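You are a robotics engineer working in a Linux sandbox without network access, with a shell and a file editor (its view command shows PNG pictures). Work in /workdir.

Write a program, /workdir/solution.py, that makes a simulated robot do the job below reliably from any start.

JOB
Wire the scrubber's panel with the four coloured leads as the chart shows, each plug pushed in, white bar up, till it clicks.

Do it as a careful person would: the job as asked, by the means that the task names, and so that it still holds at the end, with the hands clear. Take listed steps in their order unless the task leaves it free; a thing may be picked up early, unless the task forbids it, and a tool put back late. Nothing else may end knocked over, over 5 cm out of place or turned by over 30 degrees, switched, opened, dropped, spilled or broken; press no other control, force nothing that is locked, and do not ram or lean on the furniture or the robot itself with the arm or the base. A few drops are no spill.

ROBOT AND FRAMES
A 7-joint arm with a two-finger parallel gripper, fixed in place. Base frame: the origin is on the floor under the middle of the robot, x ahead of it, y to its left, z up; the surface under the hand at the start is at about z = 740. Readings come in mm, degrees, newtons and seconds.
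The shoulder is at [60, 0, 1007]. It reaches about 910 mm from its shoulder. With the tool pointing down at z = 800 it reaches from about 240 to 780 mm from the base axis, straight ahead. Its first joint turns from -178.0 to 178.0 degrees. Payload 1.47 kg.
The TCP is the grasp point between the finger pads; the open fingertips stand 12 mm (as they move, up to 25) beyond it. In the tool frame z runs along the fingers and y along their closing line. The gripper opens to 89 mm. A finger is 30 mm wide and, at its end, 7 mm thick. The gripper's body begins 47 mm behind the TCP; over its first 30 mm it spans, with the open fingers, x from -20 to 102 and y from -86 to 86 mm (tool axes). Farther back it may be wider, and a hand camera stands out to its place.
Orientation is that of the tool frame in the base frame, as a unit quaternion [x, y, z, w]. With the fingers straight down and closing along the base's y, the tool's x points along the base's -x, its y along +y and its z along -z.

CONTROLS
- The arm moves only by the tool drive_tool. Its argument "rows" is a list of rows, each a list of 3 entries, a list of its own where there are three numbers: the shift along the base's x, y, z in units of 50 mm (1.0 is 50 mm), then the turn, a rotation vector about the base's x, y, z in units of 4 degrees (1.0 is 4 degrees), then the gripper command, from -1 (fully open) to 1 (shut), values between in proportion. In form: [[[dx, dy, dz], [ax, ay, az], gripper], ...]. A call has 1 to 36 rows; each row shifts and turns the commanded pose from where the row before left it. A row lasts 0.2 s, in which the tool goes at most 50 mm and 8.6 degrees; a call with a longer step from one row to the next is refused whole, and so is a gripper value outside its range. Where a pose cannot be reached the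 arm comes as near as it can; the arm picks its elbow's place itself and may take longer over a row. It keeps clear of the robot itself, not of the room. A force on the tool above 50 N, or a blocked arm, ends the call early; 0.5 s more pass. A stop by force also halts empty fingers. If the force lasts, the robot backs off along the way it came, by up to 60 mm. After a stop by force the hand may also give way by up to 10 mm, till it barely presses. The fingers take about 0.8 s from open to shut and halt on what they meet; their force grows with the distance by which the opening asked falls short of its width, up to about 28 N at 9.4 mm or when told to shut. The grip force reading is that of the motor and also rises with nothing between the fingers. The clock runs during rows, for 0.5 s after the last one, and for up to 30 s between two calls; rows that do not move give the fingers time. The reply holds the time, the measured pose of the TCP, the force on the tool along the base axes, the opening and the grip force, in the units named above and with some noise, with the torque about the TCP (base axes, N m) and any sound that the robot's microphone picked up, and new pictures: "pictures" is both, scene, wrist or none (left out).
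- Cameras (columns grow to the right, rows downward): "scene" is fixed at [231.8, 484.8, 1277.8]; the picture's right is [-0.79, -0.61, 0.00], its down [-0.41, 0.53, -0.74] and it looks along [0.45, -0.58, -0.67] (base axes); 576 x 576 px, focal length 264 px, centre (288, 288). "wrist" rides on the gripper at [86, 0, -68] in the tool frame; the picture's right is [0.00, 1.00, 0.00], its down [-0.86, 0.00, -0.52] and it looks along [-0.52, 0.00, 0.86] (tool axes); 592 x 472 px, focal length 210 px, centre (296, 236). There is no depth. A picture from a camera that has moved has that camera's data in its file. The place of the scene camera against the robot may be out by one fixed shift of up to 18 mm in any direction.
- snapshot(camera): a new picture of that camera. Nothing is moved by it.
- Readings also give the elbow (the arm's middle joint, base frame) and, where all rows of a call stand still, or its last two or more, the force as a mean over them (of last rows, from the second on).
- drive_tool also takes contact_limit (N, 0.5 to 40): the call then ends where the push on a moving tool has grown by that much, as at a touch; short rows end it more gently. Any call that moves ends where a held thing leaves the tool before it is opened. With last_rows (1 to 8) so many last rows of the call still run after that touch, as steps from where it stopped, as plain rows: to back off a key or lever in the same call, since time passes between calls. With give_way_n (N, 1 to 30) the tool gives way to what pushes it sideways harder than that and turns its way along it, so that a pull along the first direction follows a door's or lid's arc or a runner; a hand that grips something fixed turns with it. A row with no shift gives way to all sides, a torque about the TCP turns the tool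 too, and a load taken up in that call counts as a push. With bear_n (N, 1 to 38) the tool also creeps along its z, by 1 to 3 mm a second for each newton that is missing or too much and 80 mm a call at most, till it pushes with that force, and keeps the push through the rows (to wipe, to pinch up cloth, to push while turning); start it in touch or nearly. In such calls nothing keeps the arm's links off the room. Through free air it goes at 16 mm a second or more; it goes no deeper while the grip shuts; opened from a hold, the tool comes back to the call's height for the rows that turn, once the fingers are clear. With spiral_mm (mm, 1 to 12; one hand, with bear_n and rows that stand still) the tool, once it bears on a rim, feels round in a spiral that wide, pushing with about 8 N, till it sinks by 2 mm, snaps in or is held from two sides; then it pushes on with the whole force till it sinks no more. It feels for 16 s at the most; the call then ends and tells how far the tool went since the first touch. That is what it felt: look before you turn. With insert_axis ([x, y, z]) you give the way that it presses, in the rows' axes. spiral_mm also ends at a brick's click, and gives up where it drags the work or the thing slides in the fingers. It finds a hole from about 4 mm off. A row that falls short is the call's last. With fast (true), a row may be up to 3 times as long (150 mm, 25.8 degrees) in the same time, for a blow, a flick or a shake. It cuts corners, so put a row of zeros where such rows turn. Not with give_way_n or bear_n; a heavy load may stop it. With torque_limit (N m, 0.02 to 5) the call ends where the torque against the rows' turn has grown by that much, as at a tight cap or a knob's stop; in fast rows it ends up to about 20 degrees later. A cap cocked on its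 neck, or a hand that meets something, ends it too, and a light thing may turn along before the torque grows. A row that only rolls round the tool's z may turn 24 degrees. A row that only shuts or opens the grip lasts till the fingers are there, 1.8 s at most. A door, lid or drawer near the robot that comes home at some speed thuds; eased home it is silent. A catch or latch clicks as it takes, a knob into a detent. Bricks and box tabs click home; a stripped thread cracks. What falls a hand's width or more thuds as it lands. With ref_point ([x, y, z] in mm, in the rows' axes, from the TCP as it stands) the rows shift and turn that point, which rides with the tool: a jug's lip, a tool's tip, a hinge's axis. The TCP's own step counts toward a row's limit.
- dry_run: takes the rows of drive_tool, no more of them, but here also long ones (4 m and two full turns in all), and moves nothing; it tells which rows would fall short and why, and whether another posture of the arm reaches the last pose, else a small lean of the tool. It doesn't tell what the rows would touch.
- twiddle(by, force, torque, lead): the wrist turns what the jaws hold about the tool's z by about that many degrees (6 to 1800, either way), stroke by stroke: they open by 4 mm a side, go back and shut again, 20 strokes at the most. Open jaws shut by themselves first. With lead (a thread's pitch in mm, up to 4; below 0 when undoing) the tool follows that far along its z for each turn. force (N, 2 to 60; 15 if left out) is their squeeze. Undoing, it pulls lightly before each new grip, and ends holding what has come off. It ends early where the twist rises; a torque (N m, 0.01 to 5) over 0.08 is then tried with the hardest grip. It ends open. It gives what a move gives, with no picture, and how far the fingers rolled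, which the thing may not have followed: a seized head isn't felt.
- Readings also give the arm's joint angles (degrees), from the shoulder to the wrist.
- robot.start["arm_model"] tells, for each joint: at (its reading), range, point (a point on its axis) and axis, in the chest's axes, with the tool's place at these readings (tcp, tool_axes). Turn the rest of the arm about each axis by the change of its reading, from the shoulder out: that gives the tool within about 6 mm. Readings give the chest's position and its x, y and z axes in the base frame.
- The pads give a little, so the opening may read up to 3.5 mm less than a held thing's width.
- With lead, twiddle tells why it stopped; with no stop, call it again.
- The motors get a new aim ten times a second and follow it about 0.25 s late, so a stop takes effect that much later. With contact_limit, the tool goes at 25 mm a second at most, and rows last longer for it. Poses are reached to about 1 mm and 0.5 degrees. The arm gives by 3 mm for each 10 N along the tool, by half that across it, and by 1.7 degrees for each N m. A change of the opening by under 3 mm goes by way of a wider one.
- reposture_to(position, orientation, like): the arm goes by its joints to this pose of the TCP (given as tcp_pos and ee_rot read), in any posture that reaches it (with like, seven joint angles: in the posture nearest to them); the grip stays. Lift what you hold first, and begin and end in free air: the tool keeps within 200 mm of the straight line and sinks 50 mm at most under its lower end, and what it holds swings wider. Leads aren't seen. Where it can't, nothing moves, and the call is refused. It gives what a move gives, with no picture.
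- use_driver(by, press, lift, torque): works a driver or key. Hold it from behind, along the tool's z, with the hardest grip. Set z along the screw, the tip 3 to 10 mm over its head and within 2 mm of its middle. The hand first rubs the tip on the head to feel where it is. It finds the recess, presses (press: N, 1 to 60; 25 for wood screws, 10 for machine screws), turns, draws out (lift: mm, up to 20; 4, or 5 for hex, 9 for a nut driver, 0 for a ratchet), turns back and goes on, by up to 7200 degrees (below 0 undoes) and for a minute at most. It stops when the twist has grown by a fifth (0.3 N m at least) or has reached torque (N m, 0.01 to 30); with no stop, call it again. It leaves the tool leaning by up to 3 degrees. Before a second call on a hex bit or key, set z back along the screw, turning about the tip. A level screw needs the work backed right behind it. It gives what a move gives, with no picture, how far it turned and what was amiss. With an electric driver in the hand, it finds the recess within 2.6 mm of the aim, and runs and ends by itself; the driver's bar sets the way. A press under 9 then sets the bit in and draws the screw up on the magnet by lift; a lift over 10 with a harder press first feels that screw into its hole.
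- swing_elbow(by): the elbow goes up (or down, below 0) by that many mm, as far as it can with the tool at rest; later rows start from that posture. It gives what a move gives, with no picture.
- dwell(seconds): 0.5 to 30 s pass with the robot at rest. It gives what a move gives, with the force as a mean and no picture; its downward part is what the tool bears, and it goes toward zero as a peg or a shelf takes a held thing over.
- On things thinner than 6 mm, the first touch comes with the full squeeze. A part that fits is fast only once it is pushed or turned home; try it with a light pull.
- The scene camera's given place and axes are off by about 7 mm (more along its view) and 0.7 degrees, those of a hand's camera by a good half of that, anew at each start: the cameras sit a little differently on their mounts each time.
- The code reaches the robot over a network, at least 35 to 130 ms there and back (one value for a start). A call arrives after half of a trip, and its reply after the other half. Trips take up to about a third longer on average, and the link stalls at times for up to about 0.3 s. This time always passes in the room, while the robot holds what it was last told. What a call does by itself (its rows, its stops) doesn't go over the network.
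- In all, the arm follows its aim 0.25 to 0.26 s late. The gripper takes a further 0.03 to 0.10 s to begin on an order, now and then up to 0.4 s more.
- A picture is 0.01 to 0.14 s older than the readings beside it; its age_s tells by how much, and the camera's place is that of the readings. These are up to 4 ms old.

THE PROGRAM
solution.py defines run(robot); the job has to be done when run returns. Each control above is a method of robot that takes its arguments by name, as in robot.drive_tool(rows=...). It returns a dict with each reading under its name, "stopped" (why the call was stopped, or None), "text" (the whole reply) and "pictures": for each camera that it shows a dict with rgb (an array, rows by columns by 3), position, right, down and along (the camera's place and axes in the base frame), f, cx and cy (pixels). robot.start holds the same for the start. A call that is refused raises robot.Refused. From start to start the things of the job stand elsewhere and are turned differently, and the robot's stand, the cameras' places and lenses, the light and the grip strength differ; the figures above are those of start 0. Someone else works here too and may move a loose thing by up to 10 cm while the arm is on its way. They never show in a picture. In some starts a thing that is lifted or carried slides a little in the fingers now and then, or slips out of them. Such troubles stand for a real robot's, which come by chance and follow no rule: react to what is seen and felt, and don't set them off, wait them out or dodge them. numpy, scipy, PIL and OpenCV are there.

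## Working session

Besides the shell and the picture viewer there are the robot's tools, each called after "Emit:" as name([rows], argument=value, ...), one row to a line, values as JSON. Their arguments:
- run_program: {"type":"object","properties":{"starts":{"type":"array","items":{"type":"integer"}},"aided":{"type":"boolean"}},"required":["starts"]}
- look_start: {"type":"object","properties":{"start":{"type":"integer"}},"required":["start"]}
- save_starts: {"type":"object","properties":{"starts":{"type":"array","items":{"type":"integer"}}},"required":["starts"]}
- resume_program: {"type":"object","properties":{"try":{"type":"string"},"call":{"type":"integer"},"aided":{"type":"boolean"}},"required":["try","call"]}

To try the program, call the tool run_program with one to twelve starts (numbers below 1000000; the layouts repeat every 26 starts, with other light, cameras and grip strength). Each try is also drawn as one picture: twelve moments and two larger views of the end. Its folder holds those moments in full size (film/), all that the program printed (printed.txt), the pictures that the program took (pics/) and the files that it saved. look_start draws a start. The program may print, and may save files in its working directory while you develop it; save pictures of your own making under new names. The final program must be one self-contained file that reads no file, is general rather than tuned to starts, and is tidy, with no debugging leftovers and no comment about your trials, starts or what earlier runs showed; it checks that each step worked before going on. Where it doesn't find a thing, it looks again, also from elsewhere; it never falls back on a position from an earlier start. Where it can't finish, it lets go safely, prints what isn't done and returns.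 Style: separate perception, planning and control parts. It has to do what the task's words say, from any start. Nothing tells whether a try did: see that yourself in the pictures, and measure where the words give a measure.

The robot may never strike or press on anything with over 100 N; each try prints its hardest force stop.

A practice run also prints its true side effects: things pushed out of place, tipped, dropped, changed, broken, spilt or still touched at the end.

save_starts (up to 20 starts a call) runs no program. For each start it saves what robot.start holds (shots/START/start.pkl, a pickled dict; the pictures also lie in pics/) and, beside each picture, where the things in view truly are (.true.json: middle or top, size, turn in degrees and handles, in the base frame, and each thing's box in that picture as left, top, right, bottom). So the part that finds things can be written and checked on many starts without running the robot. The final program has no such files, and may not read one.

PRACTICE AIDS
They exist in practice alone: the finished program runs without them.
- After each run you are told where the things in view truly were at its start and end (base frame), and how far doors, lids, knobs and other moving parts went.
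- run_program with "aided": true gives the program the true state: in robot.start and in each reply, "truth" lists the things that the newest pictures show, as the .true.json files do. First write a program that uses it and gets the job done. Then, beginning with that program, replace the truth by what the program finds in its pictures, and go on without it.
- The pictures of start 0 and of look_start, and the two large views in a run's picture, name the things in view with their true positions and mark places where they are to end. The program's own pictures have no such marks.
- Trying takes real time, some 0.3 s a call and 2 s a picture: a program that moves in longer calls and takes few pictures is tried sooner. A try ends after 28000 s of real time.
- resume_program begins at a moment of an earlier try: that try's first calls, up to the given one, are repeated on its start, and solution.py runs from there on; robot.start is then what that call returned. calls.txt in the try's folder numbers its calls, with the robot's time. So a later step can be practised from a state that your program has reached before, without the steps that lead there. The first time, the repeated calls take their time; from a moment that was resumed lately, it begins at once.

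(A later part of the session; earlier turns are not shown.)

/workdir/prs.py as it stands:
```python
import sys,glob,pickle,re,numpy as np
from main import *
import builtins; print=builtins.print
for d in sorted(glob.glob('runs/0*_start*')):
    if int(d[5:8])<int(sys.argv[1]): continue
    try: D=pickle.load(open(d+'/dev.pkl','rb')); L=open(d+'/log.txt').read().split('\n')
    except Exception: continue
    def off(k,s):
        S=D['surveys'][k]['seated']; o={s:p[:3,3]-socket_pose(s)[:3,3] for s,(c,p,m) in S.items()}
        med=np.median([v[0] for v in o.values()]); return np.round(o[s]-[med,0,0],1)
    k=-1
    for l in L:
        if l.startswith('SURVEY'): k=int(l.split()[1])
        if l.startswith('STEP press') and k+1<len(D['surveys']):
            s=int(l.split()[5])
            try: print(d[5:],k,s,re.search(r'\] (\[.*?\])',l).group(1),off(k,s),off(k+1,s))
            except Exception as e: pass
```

Emit:
run_program(starts=[158,160,169,161,170,178,181,180,159,168,167,157])

```text
start 158: the program ran to its end; ended at 1315 s after 678 calls; force stops 0; side effects: none; picture: runs/036_start158/film.png
truly, at the start (base frame, mm): red lead middle [314.0, 355.0, 743.0]; red plug middle [314.0, 482.0, 748.0], turned -112.0 degrees; red plug middle [409.0, 439.0, 748.0], turned -114.0 degrees; blue lead middle [171.0, 505.0, 743.0]; blue plug middle [273.0, 580.0, 748.0], turned -115.0 degrees; yellow lead middle [550.0, 144.0, 743.0]; yellow plug middle [648.0, 225.0, 748.0], turned -170.0 degrees; yellow plug middle [675.0, 124.0, 748.0], turned -166.0 degrees; green lead middle [393.0, 348.0, 745.0]; green plug middle [495.0, 422.0, 748.0], turned -128.0 degrees; green plug middle [515.0, 320.0, 748.0], turned -30.0 degrees
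truly, at the end (base frame, mm): red lead middle [339.0, 472.0, 757.0]; blue plug middle [521.0, 415.0, 780.0], turned 56.0 degrees; yellow lead middle [478.0, 324.0, 762.0]; yellow plug middle [638.0, 298.0, 780.0], turned 76.0 degrees; green lead middle [561.0, 229.0, 759.0]; green plug middle [557.0, 379.0, 780.0], turned 9.0 degrees; green plug middle [709.0, 228.0, 780.0], turned 84.0 degrees
Setback with a red plug: the arm was stopped: stopped in row 10: the force on the tool changed by as much as was asked; the commanded pose now lies on the row's line, as far along as the tool got
Setback with a red plug: the arm could not go on from the grasp
Setback with a red plug: the arm was stopped: stopped in row 12: the force on the tool changed by as much as was asked; the commanded pose now lies on the row's line, as far along as the tool got
All eight plugs are home.

start 160: the program ran to its end; ended at 1107 s after 558 calls; force stops 0; side effects: none; picture: runs/036_start160/film.png
truly, at the start (base frame, mm): red lead middle [451.0, 167.0, 745.0]; red plug middle [425.0, 290.0, 748.0], turned -48.0 degrees; red plug middle [527.0, 269.0, 748.0], turned -114.0 degrees; blue lead middle [359.0, 333.0, 743.0]; blue plug middle [424.0, 432.0, 748.0], turned 40.0 degrees; blue plug middle [491.0, 353.0, 748.0], turned 13.0 degrees; yellow lead middle [523.0, -54.0, 742.0]; yellow plug middle [578.0, 60.0, 748.0], turned -166.0 degrees; yellow plug middle [645.0, -20.0, 748.0], turned -140.0 degrees; green lead middle [503.0, 102.0, 745.0]; green plug middle [573.0, 207.0, 749.0], turned -150.0 degrees; green plug middle [630.0, 118.0, 748.0], turned -168.0 degrees
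truly, at the end (base frame, mm): red lead middle [440.0, 296.0, 767.0]; red plug middle [405.0, 461.0, 780.0], turned 124.0 degrees; red plug middle [592.0, 274.0, 780.0], turned 117.0 degrees; blue lead middle [469.0, 259.0, 761.0]; blue plug middle [475.0, 390.0, 780.0], turned -35.0 degrees; blue plug middle [627.0, 238.0, 779.0], turned 14.0 degrees; yellow lead middle [584.0, 146.0, 766.0]; yellow plug middle [556.0, 309.0, 780.0], turned 145.0 degrees; yellow plug middle [744.0, 122.0, 780.0], turned 129.0 degrees; green lead middle [666.0, 54.0, 759.0]; green plug middle [663.0, 203.0, 780.0], turned 125.0 degrees; green plug middle [815.0, 51.0, 780.0], turned 136.0 degrees
Setback with a green plug: the plug has slid too far in the fingers
Setback with a blue plug: the arm was stopped: stopped in row 4: the held thing left the tool; the commanded pose is now the measured one
Setback with a blue plug: the arm was stopped: stopped in row 4: the held thing left the tool; the commanded pose is now the measured one
The arm kept its posture: a call was refused: it found no way there; nothing moved
All eight plugs are home.

start 169: the program ran to its end; ended at 818 s after 417 calls; force stops 0; side effects: none; picture: runs/036_start169/film.png
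truly, at the start (base frame, mm): red lead middle [411.0, 180.0, 745.0]; red plug middle [433.0, 302.0, 748.0], turned -93.0 degrees; red plug middle [521.0, 246.0, 748.0], turned 66.0 degrees; blue lead middle [201.0, 336.0, 743.0]; blue plug middle [175.0, 460.0, 748.0], turned -101.0 degrees; blue plug middle [277.0, 437.0, 748.0], turned -98.0 degrees; yellow lead middle [691.0, 29.0, 743.0]; yellow plug middle [677.0, 155.0, 748.0], turned -113.0 degrees; yellow plug middle [776.0, 122.0, 748.0], turned -126.0 degrees; green lead middle [422.0, 175.0, 743.0]; green plug middle [494.0, 299.0, 748.0], turned 81.0 degrees; green plug middle [545.0, 166.0, 748.0], turned -161.0 degrees; wiring chart middle [720.0, 579.0, 910.0], turned -45.0 degrees
truly, at the end (base frame, mm): red lead middle [334.0, 400.0, 763.0]; red plug middle [299.0, 567.0, 780.0], turned 115.0 degrees; red plug middle [486.0, 380.0, 780.0], turned 61.0 degrees; blue lead middle [367.0, 366.0, 762.0]; blue plug middle [369.0, 496.0, 780.0], turned 115.0 degrees; blue plug middle [521.0, 344.0, 780.0], turned 98.0 degrees; yellow lead middle [470.0, 267.0, 763.0]; yellow plug middle [450.0, 415.0, 780.0], turned 125.0 degrees; yellow plug middle [638.0, 228.0, 780.0], turned 46.0 degrees; green lead middle [557.0, 162.0, 760.0]; green plug middle [557.0, 309.0, 780.0], turned 74.0 degrees; green plug middle [709.0, 157.0, 780.0], turned -28.0 degrees
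All eight plugs are home.

start 161: the program ran to its end; ended at 903 s after 452 calls; force stops 0; side effects: none; picture: runs/036_start161/film.png
truly, at the start (base frame, mm): red lead middle [394.0, 291.0, 743.0]; red plug middle [415.0, 415.0, 748.0], turned -120.0 degrees; red plug middle [501.0, 357.0, 748.0], turned -119.0 degrees; blue lead middle [300.0, 437.0, 743.0]; blue plug middle [285.0, 562.0, 748.0], turned -107.0 degrees; blue plug middle [385.0, 531.0, 748.0], turned -103.0 degrees; yellow lead middle [543.0, 0.0, 742.0]; yellow plug middle [574.0, 123.0, 748.0], turned -127.0 degrees; yellow plug middle [655.0, 59.0, 748.0], turned -77.0 degrees; green lead middle [505.0, 117.0, 743.0]; green plug middle [498.0, 228.0, 748.0], turned 68.0 degrees; green plug middle [600.0, 213.0, 748.0], turned 61.0 degrees
truly, at the end (base frame, mm): red lead middle [395.0, 410.0, 759.0]; red plug middle [369.0, 567.0, 780.0], turned 99.0 degrees; red plug middle [557.0, 380.0, 780.0], turned 58.0 degrees; blue lead middle [453.0, 341.0, 759.0]; blue plug middle [440.0, 496.0, 780.0], turned 43.0 degrees; blue plug middle [592.0, 344.0, 780.0], turned 153.0 degrees; yellow lead middle [561.0, 252.0, 761.0]; yellow plug middle [521.0, 415.0, 780.0], turned 74.0 degrees; green lead middle [623.0, 169.0, 760.0]; green plug middle [627.0, 309.0, 780.0], turned 104.0 degrees
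All eight plugs are home.

start 170: the program ran to its end; ended at 704 s after 390 calls; force stops 0; side effects: none; picture: runs/036_start170/film.png
truly, at the start (base frame, mm): red lead middle [429.0, -158.0, 743.0]; red plug middle [538.0, -93.0, 748.0], turned -170.0 degrees; red plug middle [550.0, -196.0, 748.0], turned -169.0 degrees; blue lead middle [468.0, 188.0, 743.0]; blue plug middle [594.0, 191.0, 748.0], turned 157.0 degrees; blue plug middle [554.0, 95.0, 748.0], turned 162.0 degrees; yellow lead middle [315.0, -410.0, 743.0]; yellow plug middle [440.0, -391.0, 748.0], turned 138.0 degrees; yellow plug middle [412.0, -491.0, 748.0], turned 175.0 degrees; green lead middle [385.0, -321.0, 743.0]; green plug middle [488.0, -275.0, 748.0], turned 4.0 degrees; green plug middle [508.0, -377.0, 748.0], turned -32.0 degrees
truly, at the end (base frame, mm): red lead middle [467.0, -45.0, 762.0]; red plug middle [562.0, 90.0, 780.0], turned -21.0 degrees; red plug middle [562.0, -175.0, 780.0], turned -51.0 degrees; blue lead middle [458.0, -117.0, 759.0]; blue plug middle [562.0, -10.0, 780.0], turned -41.0 degrees; blue plug middle [562.0, -225.0, 780.0], turned -69.0 degrees; yellow lead middle [466.0, -260.0, 764.0]; yellow plug middle [562.0, -125.0, 780.0], turned -58.0 degrees; green lead middle [462.0, -365.0, 760.0]; green plug middle [562.0, -275.0, 780.0], turned -53.0 degrees
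All eight plugs are home.

start 178: the program ran to its end; ended at 1019 s after 546 calls; force stops 0; side effects: none; picture: runs/036_start178/film.png
truly, at the start (base frame, mm): red lead middle [328.0, 281.0, 743.0]; red plug middle [324.0, 407.0, 748.0], turned -108.0 degrees; red plug middle [420.0, 368.0, 748.0], turned -110.0 degrees; blue lead middle [167.0, 442.0, 743.0]; blue plug middle [217.0, 558.0, 748.0], turned -137.0 degrees; blue plug middle [287.0, 482.0, 748.0], turned -133.0 degrees; yellow lead middle [547.0, 108.0, 743.0]; yellow plug middle [578.0, 231.0, 748.0], turned -134.0 degrees; yellow plug middle [660.0, 166.0, 748.0], turned -130.0 degrees; green lead middle [409.0, 182.0, 743.0]; green plug middle [450.0, 297.0, 748.0], turned -131.0 degrees; green plug middle [519.0, 241.0, 748.0], turned -135.0 degrees
truly, at the end (base frame, mm): red lead middle [290.0, 441.0, 763.0]; red plug middle [263.0, 602.0, 780.0], turned -16.0 degrees; red plug middle [450.0, 415.0, 779.0], turned 31.0 degrees; blue lead middle [337.0, 382.0, 759.0]; blue plug middle [334.0, 532.0, 780.0], turned 31.0 degrees; blue plug middle [486.0, 379.0, 780.0], turned 25.0 degrees; yellow lead middle [478.0, 280.0, 772.0]; yellow plug middle [415.0, 450.0, 780.0], turned 133.0 degrees; yellow plug middle [603.0, 263.0, 780.0], turned 3.0 degrees; green lead middle [512.0, 218.0, 761.0]; green plug middle [521.0, 344.0, 780.0], turned 51.0 degrees; green plug middle [673.0, 192.0, 780.0], turned 45.0 degrees
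Setback with a red plug: the arm was stopped: stopped in row 4: the held thing left the tool; the commanded pose is now the measured one
Setback with a green plug: the arm was stopped: stopped in row 13: the force on the tool changed by as much as was asked; the commanded pose now lies on the row's line, as far along as the tool got
Setback with a green plug: the arm was stopped: stopped in row 12: the force on the tool changed by as much as was asked; the commanded pose now lies on the row's line, as far along as the tool got
Setback with a green plug: the arm was stopped: stopped in row 6: the force on the tool changed by as much as was asked; the commanded pose now lies on the row's line, as far along as the tool got
All eight plugs are home.

start 181: the program ran to its end; ended at 854 s after 421 calls; force stops 0; side effects: none; picture: runs/036_start181/film.png
truly, at the start (base frame, mm): red lead middle [452.0, 287.0, 743.0]; red plug middle [522.0, 390.0, 748.0], turned -124.0 degrees; red plug middle [578.0, 302.0, 748.0], turned -136.0 degrees; blue lead middle [334.0, 407.0, 743.0]; blue plug middle [388.0, 521.0, 748.0], turned -140.0 degrees; blue plug middle [456.0, 442.0, 748.0], turned -135.0 degrees; yellow lead middle [472.0, 56.0, 742.0]; yellow plug middle [562.0, 139.0, 749.0], turned -162.0 degrees; yellow plug middle [599.0, 49.0, 748.0], turned -169.0 degrees; green lead middle [481.0, 179.0, 745.0]; green plug middle [498.0, 310.0, 749.0], turned -120.0 degrees; green plug middle [594.0, 236.0, 748.0], turned -115.0 degrees
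truly, at the end (base frame, mm): red lead middle [370.0, 435.0, 764.0]; red plug middle [334.0, 602.0, 780.0], turned 44.0 degrees; red plug middle [521.0, 415.0, 780.0], turned 32.0 degrees; blue lead middle [398.0, 399.0, 760.0]; blue plug middle [404.0, 531.0, 779.0], turned 38.0 degrees; blue plug middle [557.0, 380.0, 780.0], turned 13.0 degrees; yellow lead middle [512.0, 289.0, 766.0]; yellow plug middle [486.0, 450.0, 780.0], turned 34.0 degrees; green lead middle [594.0, 195.0, 759.0]; green plug middle [592.0, 344.0, 780.0], turned 17.0 degrees
Setback with a yellow plug: the plug has slid too far in the fingers
All eight plugs are home.

start 180: the program ran to its end; ended at 736 s after 377 calls; force stops 0; side effects: none; picture: runs/036_start180/film.png
truly, at the start (base frame, mm): red lead middle [412.0, -18.0, 743.0]; red plug middle [537.0, -2.0, 748.0], turned 154.0 degrees; red plug middle [506.0, -102.0, 748.0], turned 166.0 degrees; blue lead middle [329.0, 42.0, 745.0]; blue plug middle [404.0, 143.0, 748.0], turned -131.0 degrees; blue plug middle [455.0, 52.0, 748.0], turned -149.0 degrees; yellow lead middle [334.0, -325.0, 745.0]; yellow plug middle [428.0, -241.0, 748.0], turned -59.0 degrees; yellow plug middle [459.0, -340.0, 748.0], turned -162.0 degrees; green lead middle [406.0, -330.0, 743.0]; green plug middle [515.0, -265.0, 748.0], turned -172.0 degrees; green plug middle [525.0, -369.0, 748.0], turned 152.0 degrees
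truly, at the end (base frame, mm): red lead middle [469.0, 7.0, 758.0]; red plug middle [562.0, 140.0, 780.0], turned 29.0 degrees; red plug middle [562.0, -125.0, 780.0], turned 27.0 degrees; blue lead middle [458.0, -68.0, 760.0]; blue plug middle [562.0, 40.0, 780.0], turned 26.0 degrees; blue plug middle [562.0, -175.0, 780.0], turned 7.0 degrees; yellow lead middle [467.0, -207.0, 762.0]; yellow plug middle [562.0, -75.0, 780.0], turned 34.0 degrees; yellow plug middle [562.0, -340.0, 780.0], turned 88.0 degrees; green lead middle [458.0, -332.0, 759.0]; green plug middle [562.0, -225.0, 780.0], turned 13.0 degrees; green plug middle [562.0, -440.0, 780.0], turned 64.0 degrees
All eight plugs are home.

start 159: the program ran to its end; ended at 766 s after 395 calls; force stops 0; side effects: none; picture: runs/036_start159/film.png
truly, at the start (base frame, mm): red lead middle [322.0, 334.0, 743.0]; red plug middle [415.0, 421.0, 748.0], turned -158.0 degrees; red plug middle [448.0, 322.0, 748.0], turned -157.0 degrees; blue lead middle [232.0, 449.0, 743.0]; blue plug middle [290.0, 561.0, 748.0], turned -142.0 degrees; blue plug middle [355.0, 479.0, 748.0], turned -137.0 degrees; yellow lead middle [522.0, 184.0, 745.0]; yellow plug middle [612.0, 270.0, 748.0], turned -116.0 degrees; yellow plug middle [650.0, 173.0, 748.0], turned 74.0 degrees; green lead middle [420.0, 205.0, 743.0]; green plug middle [519.0, 283.0, 748.0], turned -165.0 degrees; green plug middle [544.0, 182.0, 748.0], turned -170.0 degrees
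truly, at the end (base frame, mm): yellow lead middle [548.0, 254.0, 761.0]; yellow plug middle [708.0, 228.0, 780.0], turned 129.0 degrees; green lead middle [629.0, 160.0, 759.0]; green plug middle [627.0, 309.0, 780.0], turned 52.0 degrees; green plug middle [779.0, 157.0, 780.0], turned 48.0 degrees
Setback with a red plug: the arm was stopped: stopped in row 4: the held thing left the tool; the commanded pose is now the measured one
All eight plugs are home.

start 168: the program ran to its end; ended at 822 s after 432 calls; force stops 0; side effects: none; picture: runs/036_start168/film.png
truly, at the start (base frame, mm): red lead middle [390.0, 304.0, 743.0]; red plug middle [453.0, 414.0, 748.0], turned -135.0 degrees; red plug middle [502.0, 344.0, 748.0], turned -134.0 degrees; blue lead middle [187.0, 324.0, 741.0]; blue plug middle [246.0, 436.0, 748.0], turned -154.0 degrees; blue plug middle [310.0, 353.0, 748.0], turned -138.0 degrees; yellow lead middle [621.0, -32.0, 743.0]; yellow plug middle [620.0, 95.0, 748.0], turned -123.0 degrees; yellow plug middle [715.0, 53.0, 748.0], turned -112.0 degrees; green lead middle [487.0, 239.0, 743.0]; green plug middle [582.0, 321.0, 748.0], turned -157.0 degrees; green plug middle [612.0, 221.0, 748.0], turned -169.0 degrees
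truly, at the end (base frame, mm): red lead middle [397.0, 407.0, 759.0]; red plug middle [369.0, 567.0, 780.0], turned 50.0 degrees; red plug middle [557.0, 380.0, 780.0], turned -15.0 degrees; blue lead middle [443.0, 347.0, 759.0]; blue plug middle [440.0, 496.0, 780.0], turned -4.0 degrees; blue plug middle [592.0, 344.0, 779.0], turned 33.0 degrees; yellow lead middle [547.0, 254.0, 764.0]; yellow plug middle [521.0, 415.0, 780.0], turned -28.0 degrees; yellow plug middle [709.0, 228.0, 780.0], turned -117.0 degrees; green lead middle [633.0, 157.0, 759.0]; green plug middle [627.0, 309.0, 780.0], turned -2.0 degrees; green plug middle [779.0, 157.0, 780.0], turned 143.0 degrees
All eight plugs are home.

start 167: the program ran to its end; ended at 1025 s after 539 calls; force stops 0; side effects: none; picture: runs/036_start167/film.png
truly, at the start (base frame, mm): red lead middle [427.0, -80.0, 743.0]; red plug middle [505.0, 19.0, 748.0], turned -151.0 degrees; red plug middle [554.0, -73.0, 748.0], turned -144.0 degrees; blue lead middle [314.0, 154.0, 743.0]; blue plug middle [436.0, 186.0, 748.0], turned 157.0 degrees; blue plug middle [418.0, 83.0, 748.0], turned -180.0 degrees; yellow lead middle [417.0, -388.0, 743.0]; yellow plug middle [537.0, -347.0, 748.0], turned 169.0 degrees; yellow plug middle [527.0, -450.0, 748.0], turned 173.0 degrees; green lead middle [327.0, -104.0, 744.0]; green plug middle [437.0, -42.0, 748.0], turned -176.0 degrees; green plug middle [445.0, -153.0, 748.0], turned -175.0 degrees
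truly, at the end (base frame, mm): red lead middle [468.0, 55.0, 759.0]; red plug middle [562.0, 190.0, 780.0], turned -87.0 degrees; red plug middle [562.0, -75.0, 780.0], turned -104.0 degrees; blue lead middle [458.0, -18.0, 761.0]; blue plug middle [562.0, 90.0, 780.0], turned -107.0 degrees; blue plug middle [562.0, -125.0, 780.0], turned -83.0 degrees; yellow lead middle [467.0, -157.0, 763.0]; yellow plug middle [562.0, -25.0, 780.0], turned 178.0 degrees; yellow plug middle [562.0, -290.0, 780.0], turned -85.0 degrees; green lead middle [459.0, -283.0, 759.0]; green plug middle [562.0, -175.0, 780.0], turned -65.0 degrees; green plug middle [562.0, -390.0, 780.0], turned 86.0 degrees
All eight plugs are home.

start 157: the program ran to its end; ended at 773 s after 441 calls; force stops 0; side effects: none; picture: runs/036_start157/film.png
truly, at the start (base frame, mm): red lead middle [401.0, -151.0, 743.0]; red plug middle [478.0, -52.0, 748.0], turned -149.0 degrees; red plug middle [527.0, -143.0, 748.0], turned -148.0 degrees; blue lead middle [330.0, 94.0, 743.0]; blue plug middle [456.0, 99.0, 748.0], turned 158.0 degrees; blue plug middle [417.0, 3.0, 748.0], turned 164.0 degrees; yellow lead middle [413.0, -511.0, 743.0]; yellow plug middle [531.0, -465.0, 748.0], turned 172.0 degrees; yellow plug middle [525.0, -569.0, 748.0], turned 175.0 degrees; green lead middle [395.0, -369.0, 743.0]; green plug middle [487.0, -283.0, 748.0], turned -159.0 degrees; green plug middle [521.0, -381.0, 748.0], turned -163.0 degrees
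truly, at the end (base frame, mm): red lead middle [469.0, -42.0, 758.0]; red plug middle [562.0, 90.0, 780.0], turned -24.0 degrees; red plug middle [562.0, -175.0, 780.0], turned -18.0 degrees; blue lead middle [458.0, -118.0, 759.0]; blue plug middle [562.0, -10.0, 780.0], turned -14.0 degrees; blue plug middle [562.0, -225.0, 780.0], turned -32.0 degrees; yellow lead middle [466.0, -259.0, 764.0]; yellow plug middle [562.0, -125.0, 780.0], turned -16.0 degrees; yellow plug middle [562.0, -390.0, 780.0], turned -47.0 degrees; green lead middle [458.0, -382.0, 759.0]; green plug middle [562.0, -275.0, 780.0], turned -10.0 degrees; green plug middle [562.0, -490.0, 780.0], turned -69.0 degrees
All eight plugs are home.
```

```bash
cd /workdir && cat fin.py && OMP_NUM_THREADS=1 python3 fin.py 36; OMP_NUM_THREADS=1 python3 prs.py 36
```

```text
import sys,glob,pickle,numpy as np
from main import *
import builtins; print=builtins.print
for d in sorted(glob.glob('runs/0*_start*')):
    if int(d[5:8])<int(sys.argv[1]): continue
    try: D=pickle.load(open(d+'/dev.pkl','rb'))
    except Exception: continue
    if len(D['surveys'])<8: continue
    S=D['surveys'][-1]['seated']; o={s:p[:3,3]-socket_pose(s)[:3,3] for s,(c,p,m) in S.items()}
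    med=np.median([v[0] for v in o.values()])
    odd=[(s,np.round([v[0]-med,v[1],v[2]],1).tolist()) for s,v in sorted(o.items()) if v[0]-med<-0.8 or abs(v[1])>1.0 or abs(v[2])>1.6]
    if odd or len(S)<8: print(d[5:],len(S),odd)
036_start167 8 [(7, [-0.8, 0.3, 0.3])]
036_start157 10 7 [0. 0. 0.] [-0.3  0.2  0.4] [ 0.1 -0.   0. ]
036_start157 10 6 [ 0. -8.  0.] [ 0.2 -0.2 -0. ] [ 0.4 -0.1 -0.6]
036_start157 10 5 [0. 0. 0.] [-0.   0.1 -0.1] [-0.1  0.  -0.3]
036_start157 10 4 [0. 0. 0.] [0.  0.2 0.1] [-0.   0.1  0. ]
036_start157 10 3 [0. 0. 0.] [-0.1  0.3  0.2] [-0.   0.2  0. ]
036_start157 10 2 [0. 0. 0.] [-0.3  0.2 -0.1] [-0.   0.  -0.2]
036_start157 10 1 [0. 0. 0.] [0.2 0.  0.1] [ 0.3 -0.  -0.2]
036_start157 10 0 [0. 0. 0.] [0.4 0.1 0. ] [ 0.  -0.2  0.1]
036_start158 20 7 [0. 0. 0.] [-0.   0.2  0.4] [-0.3  0.3  0.2]
036_start158 20 6 [0. 0. 0.] [ 0.4 -0.1 -0.4] [-0.  -0.  -0.7]
036_start158 20 5 [0. 0. 0.] [ 0.  -0.   0.1] [-0.4 -0.  -0.1]
036_start158 20 4 [0. 0. 0.] [-0.6  1.9  0.5] [0.  0.2 0.4]
036_start158 20 3 [0. 0. 0.] [-1.7  0.6  0. ] [-0.   0.2  0. ]
036_start158 20 2 [0. 0. 0.] [ 0.7 -0.1  0.1] [0.4 0.  0.1]
036_start158 20 1 [0. 0. 0.] [-0.5  1.3  0.8] [ 1.   0.1 -0.1]
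036_start158 20 0 [0. 0. 0.] [ 0.4 -0.2 -0.7] [ 0.4 -0.1  0.2]
036_start159 9 7 [  0. -14.   0.] [ 0.1  0.1 -0.8] [ 0.  -0.2 -0.5]
036_start159 9 6 [0. 0. 0.] [-0.1  0.5  0. ] [-0.1  0.2  0.1]
036_start159 9 5 [0. 0. 0.] [-0.1  0.2 -0.1] [-0.1 -0.1 -0.2]
036_start159 9 4 [0. 0. 0.] [0.1 0.2 0.2] [0.1 0.1 0. ]
036_start159 9 3 [0. 0. 0.] [0.3 0.3 0.2] [ 0.1  0.1 -0.1]
036_start159 9 2 [0. 0. 0.] [-0.1  0.1 -0.1] [ 0.3  0.1 -0.3]
036_start159 9 1 [0. 0. 0.] [ 0.3  0.1 -0.2] [-0.   0.1 -0.3]
036_start159 9 0 [0. 0. 0.] [-0.2 -0.  -0.4] [-0.2 -0.   0. ]
036_start160 17 7 [  0. -20.   0.] [ 0.3  0.1 -0.2] [0.1 0.1 0. ]
036_start160 17 6 [0. 0. 0.] [ 0.8  0.2 -0.3] [ 0.3  0.1 -0.3]
036_start160 17 5 [0. 0. 0.] [-0.4  0.2  0.4] [-0.4  0.2  0.1]
036_start160 17 4 [0. 0. 0.] [-0.6  0.6 -0.3] [-0.4  0.1 -0.3]
036_start160 17 3 [0. 0. 0.] [0.1 0.2 0.4] [-0.2  0.2  0.1]
036_start160 17 2 [0. 0. 0.] [-0.1  0.1  0.8] [-0.1  0.1  0. ]
036_start160 17 1 [0. 0. 0.] [ 0.3  0.1 -0.3] [ 0.4  0.1 -0.2]
036_start160 17 0 [0. 0. 0.] [-0.1 -0.3  0.3] [0.1 0.  0.2]
036_start161 11 0 [0. 0. 0.] [ 0.3 -0.1  0.1] [ 0.1 -0.1  0. ]
036_start161 11 1 [0. 0. 0.] [ 0.2 -0.3 -0.1] [ 0.1 -0.  -0.1]
036_start161 11 2 [0. 0. 0.] [-0.  -0.4  0.2] [ 0.1 -0.   0.2]
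036_start161 11 3 [0. 0. 0.] [0.  0.  0.2] [-0.2  0.   0.2]
036_start161 11 4 [0. 0. 0.] [-1.1  0.2  1.6] [-0.4  0.2  0.7]
036_start161 11 5 [0. 0. 0.] [-0.1 -0.   0.4] [-0.6  0.   0.1]
036_start161 11 6 [0. 0. 0.] [ 0.5  0.1 -0.1] [ 0.  -0.  -0.5]
036_start161 11 7 [ 0. -8.  0.] [-0.2  0.1 -0. ] [-0.  -0.  -0.2]
036_start167 14 7 [ 0. -8.  0.] [-0.2 -0.1 -0.3] [-0.2 -0.2 -0.3]
036_start167 14 6 [0. 0. 0.] [-0.8  0.4  0.4] [-0.9  0.3  0.3]
036_start167 14 5 [0. 0. 0.] [-0.2  0.2 -0.1] [-0.1  0.2 -0.3]
036_start167 14 4 [0. 0. 0.] [-0.1  0.5  0.3] [-0.1  0.1  0.1]
036_start167 14 3 [0. 0. 0.] [0.1 0.3 0.3] [0.1 0.2 0.1]
036_start167 14 2 [0. 0. 0.] [0.6 0.1 0.7] [0.4 0.2 0.7]
036_start167 14 1 [0. 0. 0.] [ 1.2  0.1 -0.1] [ 1.   0.2 -0.3]
036_start167 14 0 [0. 0. 0.] [ 1.2  0.1 -0.1] [ 1.3  0.2 -0.1]
036_start167 15 6 [ 0. -8.  0.] [-0.9  0.3  0.3] [ 0.  -0.  -0.4]
036_start168 10 0 [0. 0. 0.] [0.9 0.1 0.1] [1.1 0.1 0. ]
036_start168 10 1 [0. 0. 0.] [ 0.3  0.  -0.5] [ 0.5 -0.  -0.4]
036_start168 10 2 [0. 0. 0.] [-0.1  0.   0.3] [-0.2  0.   0.4]
036_start168 10 3 [0. 0. 0.] [-0.   0.2  0.4] [-0.1 -0.1  0.3]
036_start168 10 4 [0. 0. 0.] [-0.3  0.2 -0.5] [-0.3 -0.1 -0.4]
036_start168 10 5 [0. 0. 0.] [-1.1 -1.   0.3] [ 0.1 -0.2  0.3]
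036_start168 10 6 [0. 0. 0.] [ 0.6 -0.  -0.5] [ 0.2 -0.2 -0.4]
036_start168 10 7 [  0. -14.   0.] [0.  0.1 0.1] [-0.5  0.1  0.2]
036_start169 9 0 [0. 0. 0.] [ 0.1 -0.4  0.3] [ 0.2 -0.2  0.1]
036_start169 9 1 [ 0. -8.  0.] [ 0.4  0.1 -0.2] [ 0.2  0.1 -0.2]
036_start169 9 2 [0. 0. 0.] [0.  0.1 0.1] [-0.1  0.   0.2]
036_start169 9 3 [0. 0. 0.] [-0.1  0.  -0.4] [-0.3  0.2  0.2]
036_start169 9 4 [0. 0. 0.] [-0.  -0.1  0.2] [-0.4  0.2  0.4]
036_start169 9 5 [0. 0. 0.] [-0.3 -0.2 -0.3] [-0.5  0.2  0.5]
036_start169 9 6 [0. 0. 0.] [-0.2  0.2  0.8] [ 0.5  0.4 -0.6]
036_start169 9 7 [0. 0. 0.] [ 0.6 -0.5 -0.3] [ 0.1  0.1 -0.2]
036_start170 9 0 [0. 0. 0.] [-0.4 -0.1 -0.2] [-0.3  0.  -0.1]
036_start170 9 1 [0. 0. 0.] [ 0.3  0.  -0.1] [ 0.1  0.1 -0.3]
036_start170 9 2 [0. 0. 0.] [-0.3  0.1  0.1] [-0.2  0.   0.1]
036_start170 9 3 [0. 0. 0.] [-0.1  0.2  0.3] [-0.   0.1  0.1]
036_start170 9 4 [0. 0. 0.] [0.1 0.2 0.4] [-0.   0.1  0.3]
036_start170 9 5 [0. 0. 0.] [-0.   0.2  0.2] [0.  0.1 0. ]
036_start170 9 6 [0. 0. 0.] [ 0.5  0.3 -0.2] [ 0.7  0.1 -0.6]
036_start170 9 7 [0. 0. 0.] [ 0.   0.4 -0. ] [ 0.3  0.  -0.2]
036_start178 15 0 [0. 0. 0.] [ 0.4 -0.4  0. ] [ 0.5 -0.1 -0. ]
036_start178 15 1 [0. 0. 0.] [ 0.4 -0.1 -0.2] [ 0.4 -0.1 -0.4]
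036_start178 15 2 [0. 0. 0.] [-2.7 -2.3  0.4] [ 0.  -0.7  0. ]
036_start178 15 3 [0. 0. 0.] [ 0.2 -0.   0.3] [-0.2 -0.1 -0.3]
036_start178 15 4 [0. 0. 0.] [ 0.  -0.1  0.4] [-0.3 -0.1 -0. ]
036_start178 15 5 [0. 0. 0.] [-0.1 -0.   0.1] [-0.3 -0.1 -0.1]
036_start178 15 6 [0. 0. 0.] [-2.2 -1.6  0.2] [ 0.6 -0.3 -0.6]
036_start178 15 7 [0. 0. 0.] [-0.   0.4  0. ] [-0.   0.1  0.1]
036_start180 9 7 [0. 0. 0.] [ 0.4 -0.2  0.1] [ 0.4 -0.2  0.3]
036_start180 9 6 [0. 0. 0.] [ 0.4 -0.2 -0.3] [ 1.  -0.3 -0.5]
036_start180 9 5 [0. 0. 0.] [ 0.3 -0.2  0.5] [ 0.1 -0.   0. ]
036_start180 9 4 [0. 0. 0.] [-0.  -0.2  0.5] [-0.1 -0.   0.3]
036_start180 9 3 [0. 0. 0.] [ 0.  -0.2  0.3] [-0.   0.   0.2]
036_start180 9 2 [0. 0. 0.] [-0.1 -0.3  0. ] [-0.1 -0.1  0.1]
036_start180 9 1 [0. 0. 0.] [-0.1 -0.1 -0.4] [ 0.   0.1 -0.4]
036_start180 9 0 [0. 0. 0.] [-0.4 -0.2  0.6] [-0.4 -0.   0.1]
036_start181 11 0 [0. 0. 0.] [0.5 0.1 0.1] [ 0.2 -0.1  0.1]
036_start181 11 1 [ 0. -8.  0.] [-0.6  0.  -0.7] [-0.6 -0.1 -0.6]
036_start181 11 2 [0. 0. 0.] [0.4 0.1 0.1] [-0.1  0.   0. ]
036_start181 11 3 [0. 0. 0.] [0.1 0.2 0.2] [ 0.   0.1 -0. ]
036_start181 11 4 [0. 0. 0.] [-0.2  0.3  0.2] [-0.1  0.2  0.2]
036_start181 11 5 [0. 0. 0.] [-0.2  0.1  0.1] [-0.   0.   0.2]
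036_start181 11 6 [0. 0. 0.] [ 0.3  0.  -0.2] [ 0.5  0.1 -0.3]
036_start181 11 7 [ 0. -8.  0.] [-0.1  0.1  0.1] [0.3 0.  0. ]
```

View /workdir/runs/036_start159/film.png

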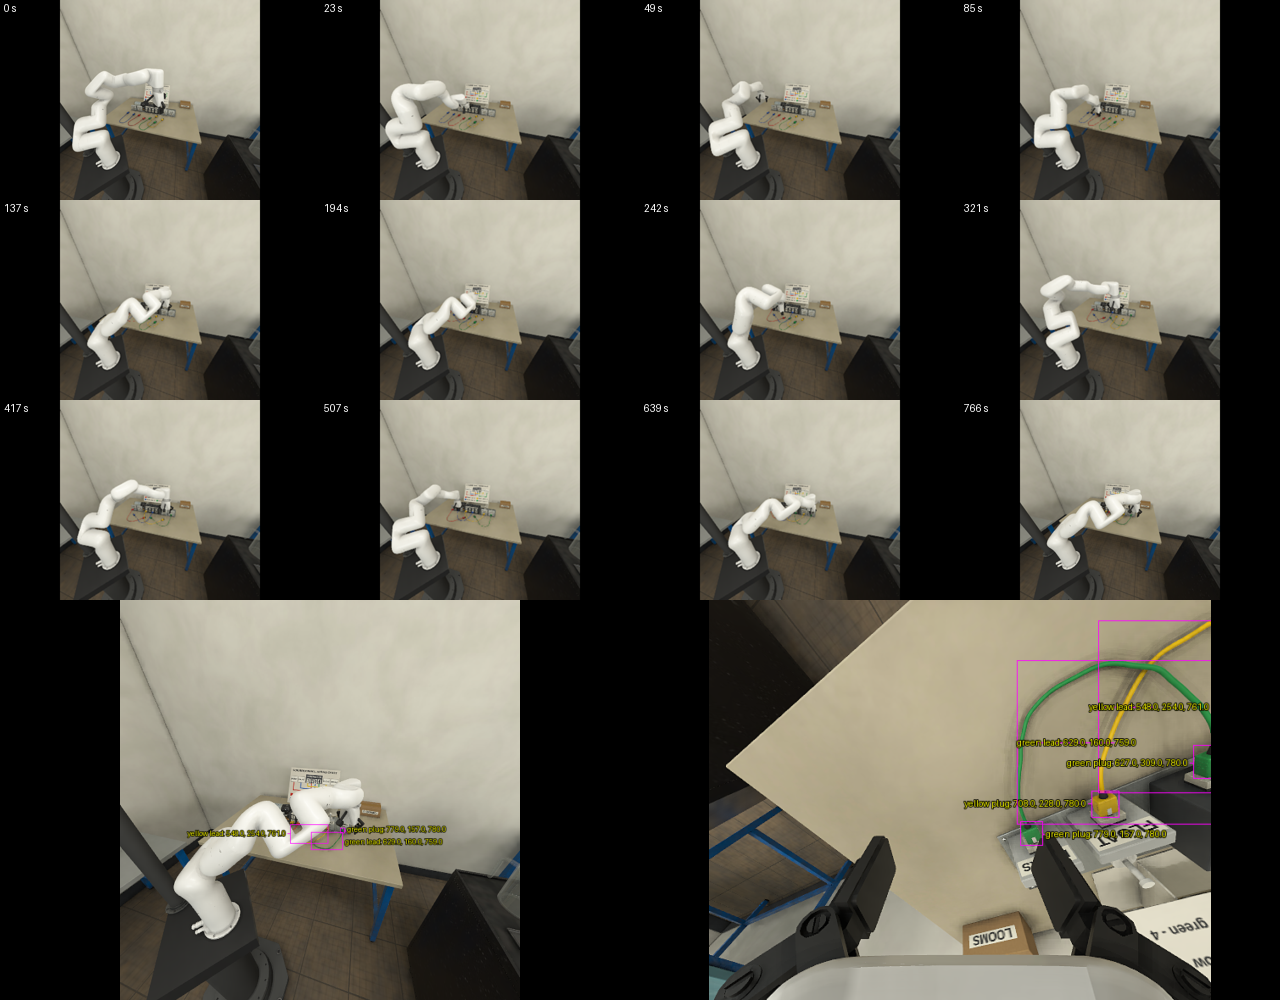

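```bash
cd /workdir && cat src/a_model.py src/b_perception.py
```

```text
"""Wires the scrubber's panel as its chart shows.

The file has four parts: the shapes of the things, perception, planning and control.
Lengths are in mm, angles in degrees, and a pose is a 4 x 4 matrix.

Panel frame: the origin is on the table under the middle of the sockets' fronts; x points into
the sockets, y to the left, z up.
Plug frame: the origin is the plug's middle; x points along its nose, z to its white bar.
"""
import contextlib
import copy
import functools
import itertools
from dataclasses import dataclass, replace

import cv2
import numpy as np
from scipy import ndimage
from scipy.optimize import least_squares
from scipy.spatial.transform import Rotation

# ======================================================================================
# Shapes
# ======================================================================================

TABLE_Z = 740.0
SHOULDER = np.array([60.0, 0.0, 1007.0])

SOCKET_NAMES = ("PUMP", "VALVE", "1", "2", "3", "4", "FLOAT", "HOURS")
SOCKET_Y = (290.0, 190.0, 75.0, 25.0, -25.0, -75.0, -190.0, -290.0)
SOCKET_Z = 40.0
LABEL_X = 14.0
TABLE_FRONT, TABLE_HALF_WIDTH = -300.0, 615.0

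# The leads' colours, as red, green and blue relative to the table's colour.
COLOURS = {
    "red": np.array([1.10, 0.37, 0.39]),
    "yellow": np.array([1.30, 1.15, 0.38]),
    "green": np.array([0.35, 0.90, 0.59]),
    "blue": np.array([0.33, 0.55, 1.20]),
}

# A plug's body has a nose in front, and behind it a boot from which the cable comes.
PLUG_TIP, PLUG_FRONT, PLUG_BACK, PLUG_TAIL = 23.0, 12.0, -14.0, -23.0
PLUG_HALF_WIDTH, PLUG_HALF_HEIGHT = 10.5, 8.0
CABLE_LENGTH = 390.0
CABLE_STEP = 6.0
STIFF_LENGTH = 165.0    # so far from its plug, a cable still takes it along sideways

FULL_GAP = 89.0
FINGER_HALF_WIDTH, FINGER_THICKNESS, FINGER_LENGTH = 15.0, 7.0, 25.0


def pose(position=(0, 0, 0), yaw=0.0, pitch=0.0, roll=0.0):
    """A pose whose x axis is turned left by yaw and raised by pitch, then rolled about itself."""
    matrix = np.eye(4)
    matrix[:3, :3] = Rotation.from_euler("ZYX", [yaw, -pitch, roll], degrees=True).as_matrix()
    matrix[:3, 3] = position
    return matrix


def nudge(step):
    """The pose for a shift (first three numbers) and a rotation vector (last three)."""
    matrix = np.eye(4)
    matrix[:3, :3] = cv2.Rodrigues(np.radians(np.asarray(step[3:6], float)))[0]
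    matrix[:3, 3] = step[:3]
    return matrix


def shifted(frame, shift):
    moved = frame.copy()
    moved[:3, 3] += shift
    return moved


def inverse(frame):
    return np.linalg.inv(frame)


def transform(frame, points):
    return np.asarray(points, float) @ frame[:3, :3].T + frame[:3, 3]


def heading(frame):
    return np.degrees(np.arctan2(frame[1, 0], frame[0, 0]))


def footprint(frame):
    """The level pose on the table under this one."""
    return pose([frame[0, 3], frame[1, 3], 0], heading(frame))


def direction(yaw):
    yaw = np.radians(yaw)
    return np.stack([np.cos(yaw), np.sin(yaw), np.zeros_like(yaw)], axis=-1)


def distance(one, other):
    return float(np.linalg.norm(one[:3, 3] - other[:3, 3]))


def wrap(angle):
    return (angle + 180.0) % 360.0 - 180.0


def corners(xs, ys, zs):
    return np.array(list(itertools.product(xs, ys, zs)), float)


def socket_pose(socket):
    """The pose of a plug that is home in this socket."""
    return pose([-PLUG_FRONT, SOCKET_Y[socket], SOCKET_Z])


# The hand frame is the tool frame turned over: its origin is the TCP, x points away from the
# camera and z from the fingertips up to the wrist. A level hand has its fingers straight down.
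TOOL_IN_HAND = np.diag([-1.0, 1.0, -1.0, 1.0])
CAMERA_IN_HAND = np.array([-86.0, 0.0, 68.0])


def finger_boxes(gap):
    """Boxes (x, y and z ranges, hand frame) around both fingers: tips, shanks and knuckles."""
    tip = -np.interp(gap, [22, 40, 65, FULL_GAP], [FINGER_LENGTH, 23.8, 19.5, 12.0])
    inner = gap / 2
    left = [
        ((-15, 15), (inner, inner + FINGER_THICKNESS), (tip, tip + 16)),
        ((-15, 15), (inner, inner + 14), (tip + 16, tip + 38)),
        ((-18, 18), (inner, inner + 24), (tip + 38, tip + 54)),
        ((-20, 20), (min(inner, 15), min(inner + 42, 86)), (tip + 54, tip + 66)),
    ]
    return left + [(xs, (-ys[1], -ys[0]), zs) for xs, ys, zs in left]


# ======================================================================================
# Perception
# ======================================================================================

def fill_hull(mask, pixels, value):
    """Sets the mask to this value all over the convex hull of these pixels."""
    return cv2.fillConvexPoly(mask, cv2.convexHull(np.clip(pixels, -999, 1999).astype(np.int32)), value)


def grown(mask, size):
    return cv2.dilate(mask.astype(np.uint8), np.ones((size, size), np.uint8)) > 0


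class View:
    """A picture of the hand's camera, with the camera's pose in some frame."""

    def __init__(self, picture, gap):
        axes = np.stack([picture["right"], picture["down"], picture["along"]], axis=1)
        left, _, right = np.linalg.svd(axes)
        self.reported = np.eye(4)
        self.reported[:3, :3], self.reported[:3, 3] = left @ right, picture["position"]
        self.camera = self.reported
        self.focal = float(picture["f"])
        self.centre = np.array([picture["cx"], picture["cy"]]) - 0.5
        self.rgb = np.asarray(picture["rgb"], np.float32)
        self.grey = self.rgb.mean(axis=2)
        self.free = self._beside_hand(gap)
        self.tint = self.leads = None

    def _beside_hand(self, gap):
        """Marks the pixels that the hand itself does not cover."""
        hand = pose(CAMERA_IN_HAND) @ np.array(
            [[0, 0.857, 0.515, 0], [1, 0, 0, 0], [0, 0.515, -0.857, 0], [0, 0, 0, 1]])
        covered = np.zeros(self.grey.shape, np.uint8)
        for box in finger_boxes(gap) + [((-20, 20), (-86, 86), (42, 60))]:
            fill_hull(covered, self.project(corners(*box), hand), 1)
        covered[int(self.centre[1] + 0.75 * self.focal):] = 1
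        return ~grown(covered, 17)

    def project(self, points, camera=None):
        camera = self.camera if camera is None else camera
        local = (points - camera[:3, 3]) @ camera[:3, :3]
        return local[..., :2] / np.maximum(local[..., 2:], 1e-3) * self.focal + self.centre

    def read(self, image, pixels):
        """The image's values at these pixels (a 2-D grid of them); zero outside the picture."""
        pixels = np.clip(pixels, -9, 9999).astype(np.float32)
        return cv2.remap(image.astype(np.float32), pixels, None, cv2.INTER_LINEAR)

    def sees(self, pixels):
        return self.read(self.free, pixels) > 0.99

    def without(self, solids):
        """The same view with these convex solids, each given by its corners, left out."""
        view, free = copy.copy(self), self.free.astype(np.uint8)
        for solid in solids:
            fill_hull(free, self.project(solid), 0)
        view.free = free > 0
        return view

    def sort_colours(self, table_colour):
        """Sets the picture relative to the table's colour and marks each lead's pixels."""
        self.tint = self.rgb / table_colour.astype(np.float32)
        smooth = cv2.GaussianBlur(self.tint, (0, 0), 0.7)
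        level = smooth.mean(axis=2)
        chroma = smooth - level[..., None]
        strength = np.linalg.norm(chroma, axis=2) + 1e-6
        self.leads = {}
        for name, colour in COLOURS.items():
            hue = colour - colour.mean()
            likeness = chroma @ (hue / np.linalg.norm(hue)).astype(np.float32) / strength
            vivid = strength > 0.5 * np.linalg.norm(hue) / colour.mean() * level
            self.leads[name] = (likeness > 0.94) & vivid & (strength > 0.11)


def plane_grid(xs, ys, z):
    """Points of a level plane, as rows (x) by columns (y) by 3."""
    x, y = np.meshgrid(xs, ys, indexing="ij")
    return np.stack([x, y, np.full_like(x, z)], axis=-1)


# ---- The panel -----------------------------------------------------------------------

def panel_pattern():
    """Points of the panel (x, y, z) that look light (+1) or dark (-1)."""
    points = []
    for y in SOCKET_Y:
        points += [(7, y - 6, 52, 1), (7, y + 6, 52, 1), (0, y, 41, -1), (0, y, 30, 1)]
        if abs(y) < 100:
            points += [(LABEL_X, y + side, z, 1) for side in (-9, 9) for z in (63, 77)]
        else:
            points += [(LABEL_X, y + side, 77, 0.5) for side in (-25, 0, 25)]
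    points += [(LABEL_X, y, z, -1) for y in range(-100, 101, 50) for z in (30, 52, 63, 77)]
    for y in range(-80, 81, 32):
        points += [(27, y, 88, 1), (42, y, 88, 1), (16, y, 88, -1), (55, y, 88, -1)]
    return np.array(points, float)


def search_panel(view, step=4.0, span=620.0):
    """Tries all places and turns around the camera. Returns the panel's rough pose and a score."""
    pattern = panel_pattern()
    border = int(320 / step)
    xs, ys = (view.reported[axis, 3] + np.arange(-span - 320, span + 320, step) for axis in (0, 1))
    shade = np.log(cv2.GaussianBlur(view.grey, (0, 0), 0.8) + 15)
    shade -= shade.mean()
    planes = {}
    for z in set(pattern[:, 2]):
        pixels = view.project(plane_grid(xs, ys, TABLE_Z + z), view.reported)
        seen = view.sees(pixels).astype(np.float32)
        value = view.read(shade, pixels) * seen
        planes[z] = (seen, value, value * value)
    rows, columns = len(xs) - 2 * border, len(ys) - 2 * border
    bearing = np.degrees(np.arctan2(view.reported[1, 2], view.reported[0, 2]))
    best = (-1.0, np.eye(4))
    for yaw in bearing + np.arange(-75, 76, 3):
        offsets = np.round(transform(pose(yaw=yaw), pattern[:, :3]) / step).astype(int) + border
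        sums = {sign: np.zeros((3, rows, columns), np.float32) for sign in set(pattern[:, 3])}
        for (row, column, _), (_, _, z, sign) in zip(offsets, pattern):
            for total, plane in zip(sums[sign], planes[z]):
                total += plane[row:row + rows, column:column + columns]
        count, value, square = sum(sums.values())
        signs, product, _ = sum(sign * total for sign, total in sums.items())
        sign_square = sum(sign * sign * total[0] for sign, total in sums.items())
        count = count + 1e-3
        spread = (square - value ** 2 / count + 0.04 * count) * (sign_square - signs ** 2 / count)
        score = (product - signs * value / count) / np.sqrt(np.maximum(spread, 1e-3))
        score *= np.sqrt(count / len(pattern))
        row, column = np.unravel_index(score.argmax(), score.shape)
        if score[row, column] > best[0]:
            best = (score[row, column], pose([xs[row + border], ys[column + border], TABLE_Z], yaw))
    return best[1], float(best[0])


def panel_edges():
    """Points on the rims of the labels and sockets, each with the way to its lighter side."""
    edges = []

    def rim(x, y, z, half_width, half_height, inward, across, upward):
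        for side in (-1, 1):
            edges.extend((x, y + side * half_width, z + up, 0, -side * inward, 0) for up in upward)
            edges.extend((x, y + over, z + side * half_height, 0, 0, -side * inward) for over in across)

    for y in SOCKET_Y:
        if abs(y) < 100:
            rim(LABEL_X, y, 70, 13, 13, 1, (-8, -3, 3, 8), (-8, -3, 3, 8))
        else:
            rim(LABEL_X, y, 70, 37, 12, 1, (-30, -15, 0, 15, 30), ())
        rim(0, y, SOCKET_Z, 9, 6, -1, (-6, 6), (-3, 0, 3))
        edges.extend((0, y + over, SOCKET_Z - 12, 0, 0, 1) for over in (-9, 0, 9))
    edges = np.array(edges, float)
    return edges[:, :3], edges[:, 3:]


def match_edges(view, camera, reach):
    """Seeks each of the panel's edges within reach (mm) of where this camera pose puts it."""
    points, lighter = panel_edges()
    pixels = view.project(points, camera)
    along = view.project(points + np.cross(lighter, [1, 0, 0]), camera) - pixels
    along /= np.linalg.norm(along, axis=1, keepdims=True) + 1e-9
    normal = along[:, ::-1] * [1, -1]
    scale = ((view.project(points + lighter, camera) - pixels) * normal).sum(axis=1)
    normal *= np.sign(scale)[:, None]
    offsets = np.arange(-10, 10.1, 0.25)
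    line = pixels[:, None] + offsets[None, :, None] * normal[:, None]
    smooth = cv2.GaussianBlur(view.grey, (0, 0), 0.6)
    profile = sum(view.read(smooth, line + side * along[:, None]) for side in (-1, 0, 1)) / 3
    slope = np.zeros_like(profile)
    slope[:, 2:-2] = profile[:, 4:] - profile[:, :-4]
    near = np.abs(offsets) <= np.clip(reach * np.abs(scale), 1.5, 8)[:, None]
    peak = np.where(near, slope, -999).argmax(axis=1)
    before, top, after = (slope[np.arange(len(peak)), peak + k] for k in (-1, 0, 1))
    found = offsets[peak] + 0.125 * (before - after) / np.minimum(before - 2 * top + after, -1e-3)
    tried = view.sees(pixels[None])[0] & (np.abs(scale) > 0.35)
    good = tried & (top > 5) & (top >= before) & (top >= after)
    return points[good], (pixels + found[:, None] * normal)[good], normal[good], tried.sum()


@dataclass
class Calibration:
    panel: np.ndarray   # the panel's pose in the base frame
    mount: np.ndarray   # the camera's true pose relative to its reported one
    agreement: float    # the share of the panel's edges that lie where these two put them

    def camera(self, view):
        return inverse(self.panel) @ view.reported @ self.mount


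def fit_edges(views, panel):
    """Fits the panel's pose and the error of the camera's mount to the edges in these views."""
    def model(x):
        return Calibration(panel @ pose(x[:3], x[3]), nudge(x[4:10]), 0.0)

    def misfit(x, matches):
        fit = model(x)
        errors = [((view.project(points, fit.camera(view)) - pixels) * normal).sum(axis=1) + x[10]
                  for view, (points, pixels, normal, _) in zip(views, matches)]
        height = fit.panel[2, 3] - TABLE_Z
        return np.concatenate(errors + [x[4:7] / 12, x[7:10] / 1.2, [height / 5, x[10]]])

    x = np.zeros(11)
    for reach in (9, 7, 5, 3, 2, 2):
        matches = [match_edges(view, model(x).camera(view), reach) for view in views]
        result = least_squares(misfit, x, args=(matches,), loss="cauchy", f_scale=0.2 * reach)
        x = result.x
    fit = model(x)
    fit.agreement = (np.abs(result.fun[:-8]) < 0.6).sum() / max(sum(m[3] for m in matches), 60)
    return fit


def calibrate(views, panel):
    """The best fit from several starts around the panel's rough pose."""
    fits = []
    for x, yaw in ((0, 0), (-8, 0), (8, 0), (0, 2), (0, -2), (-16, 0), (16, 0)):
        fits.append(fit_edges(views, panel @ pose([x, 0, 0], yaw)))
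        if fits[-1].agreement > 0.9:
            break
    return max(fits, key=lambda fit: fit.agreement)


def table_colour(views):
    """The usual colour of the table in front of the panel."""
    grid = plane_grid(np.arange(-220.0, -40, 6), np.arange(-320.0, 320, 6), 0)
    samples = [view.read(view.rgb, view.project(grid))[view.sees(view.project(grid))] for view in views]
    return np.median(np.concatenate(samples), axis=0)


# ---- The chart -----------------------------------------------------------------------

def read_chart(view):
    """Returns the colour for each socket, or None.

    Under the chart's row of terminals eight coloured wires begin, in the order of the sockets.
    Many lines are drawn across the picture; those that cross just these eight have a vote.
    """
    names = list(COLOURS)
    smooth = cv2.GaussianBlur(view.tint, (0, 0), 0.6)
    chroma = smooth - smooth.mean(axis=2, keepdims=True)
    hues = np.array([colour - colour.mean() for colour in COLOURS.values()])
    hues /= np.linalg.norm(hues, axis=1, keepdims=True)
    ys, slopes = np.arange(400.0, -400, -1), np.arange(-0.2, 0.21, 0.02)
    votes = {}
    for height, slope in itertools.product(np.arange(130.0, 340, 3), slopes):
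        zs = height + slope * ys
        line = np.stack([140 + 0.58 * zs, ys, zs], axis=-1)
        pixels = view.project(line[None])
        seen = view.sees(pixels)[0]
        if seen.sum() < 300:
            continue
        tint = view.read(chroma, pixels)[0][seen]
        tint -= np.median(tint, axis=0)
        inked = np.concatenate([[0], np.linalg.norm(tint, axis=1) > 0.22, [0]]).astype(int)
        runs = np.flatnonzero(np.diff(inked)).reshape(-1, 2)
        if len(runs) != 8 or np.diff(runs).max() > 20:
            continue
        order = tuple(names[(hues @ tint[a:b].mean(axis=0)).argmax()] for a, b in runs)
        if sorted(order[2:6]) == sorted(order[:2] + order[6:]) == sorted(names):
            votes[order] = votes.get(order, 0) + 1
    winner = max(votes, key=votes.get, default=None)
    return winner if winner and votes[winner] >= max(4, 0.9 * sum(votes.values())) else None
```

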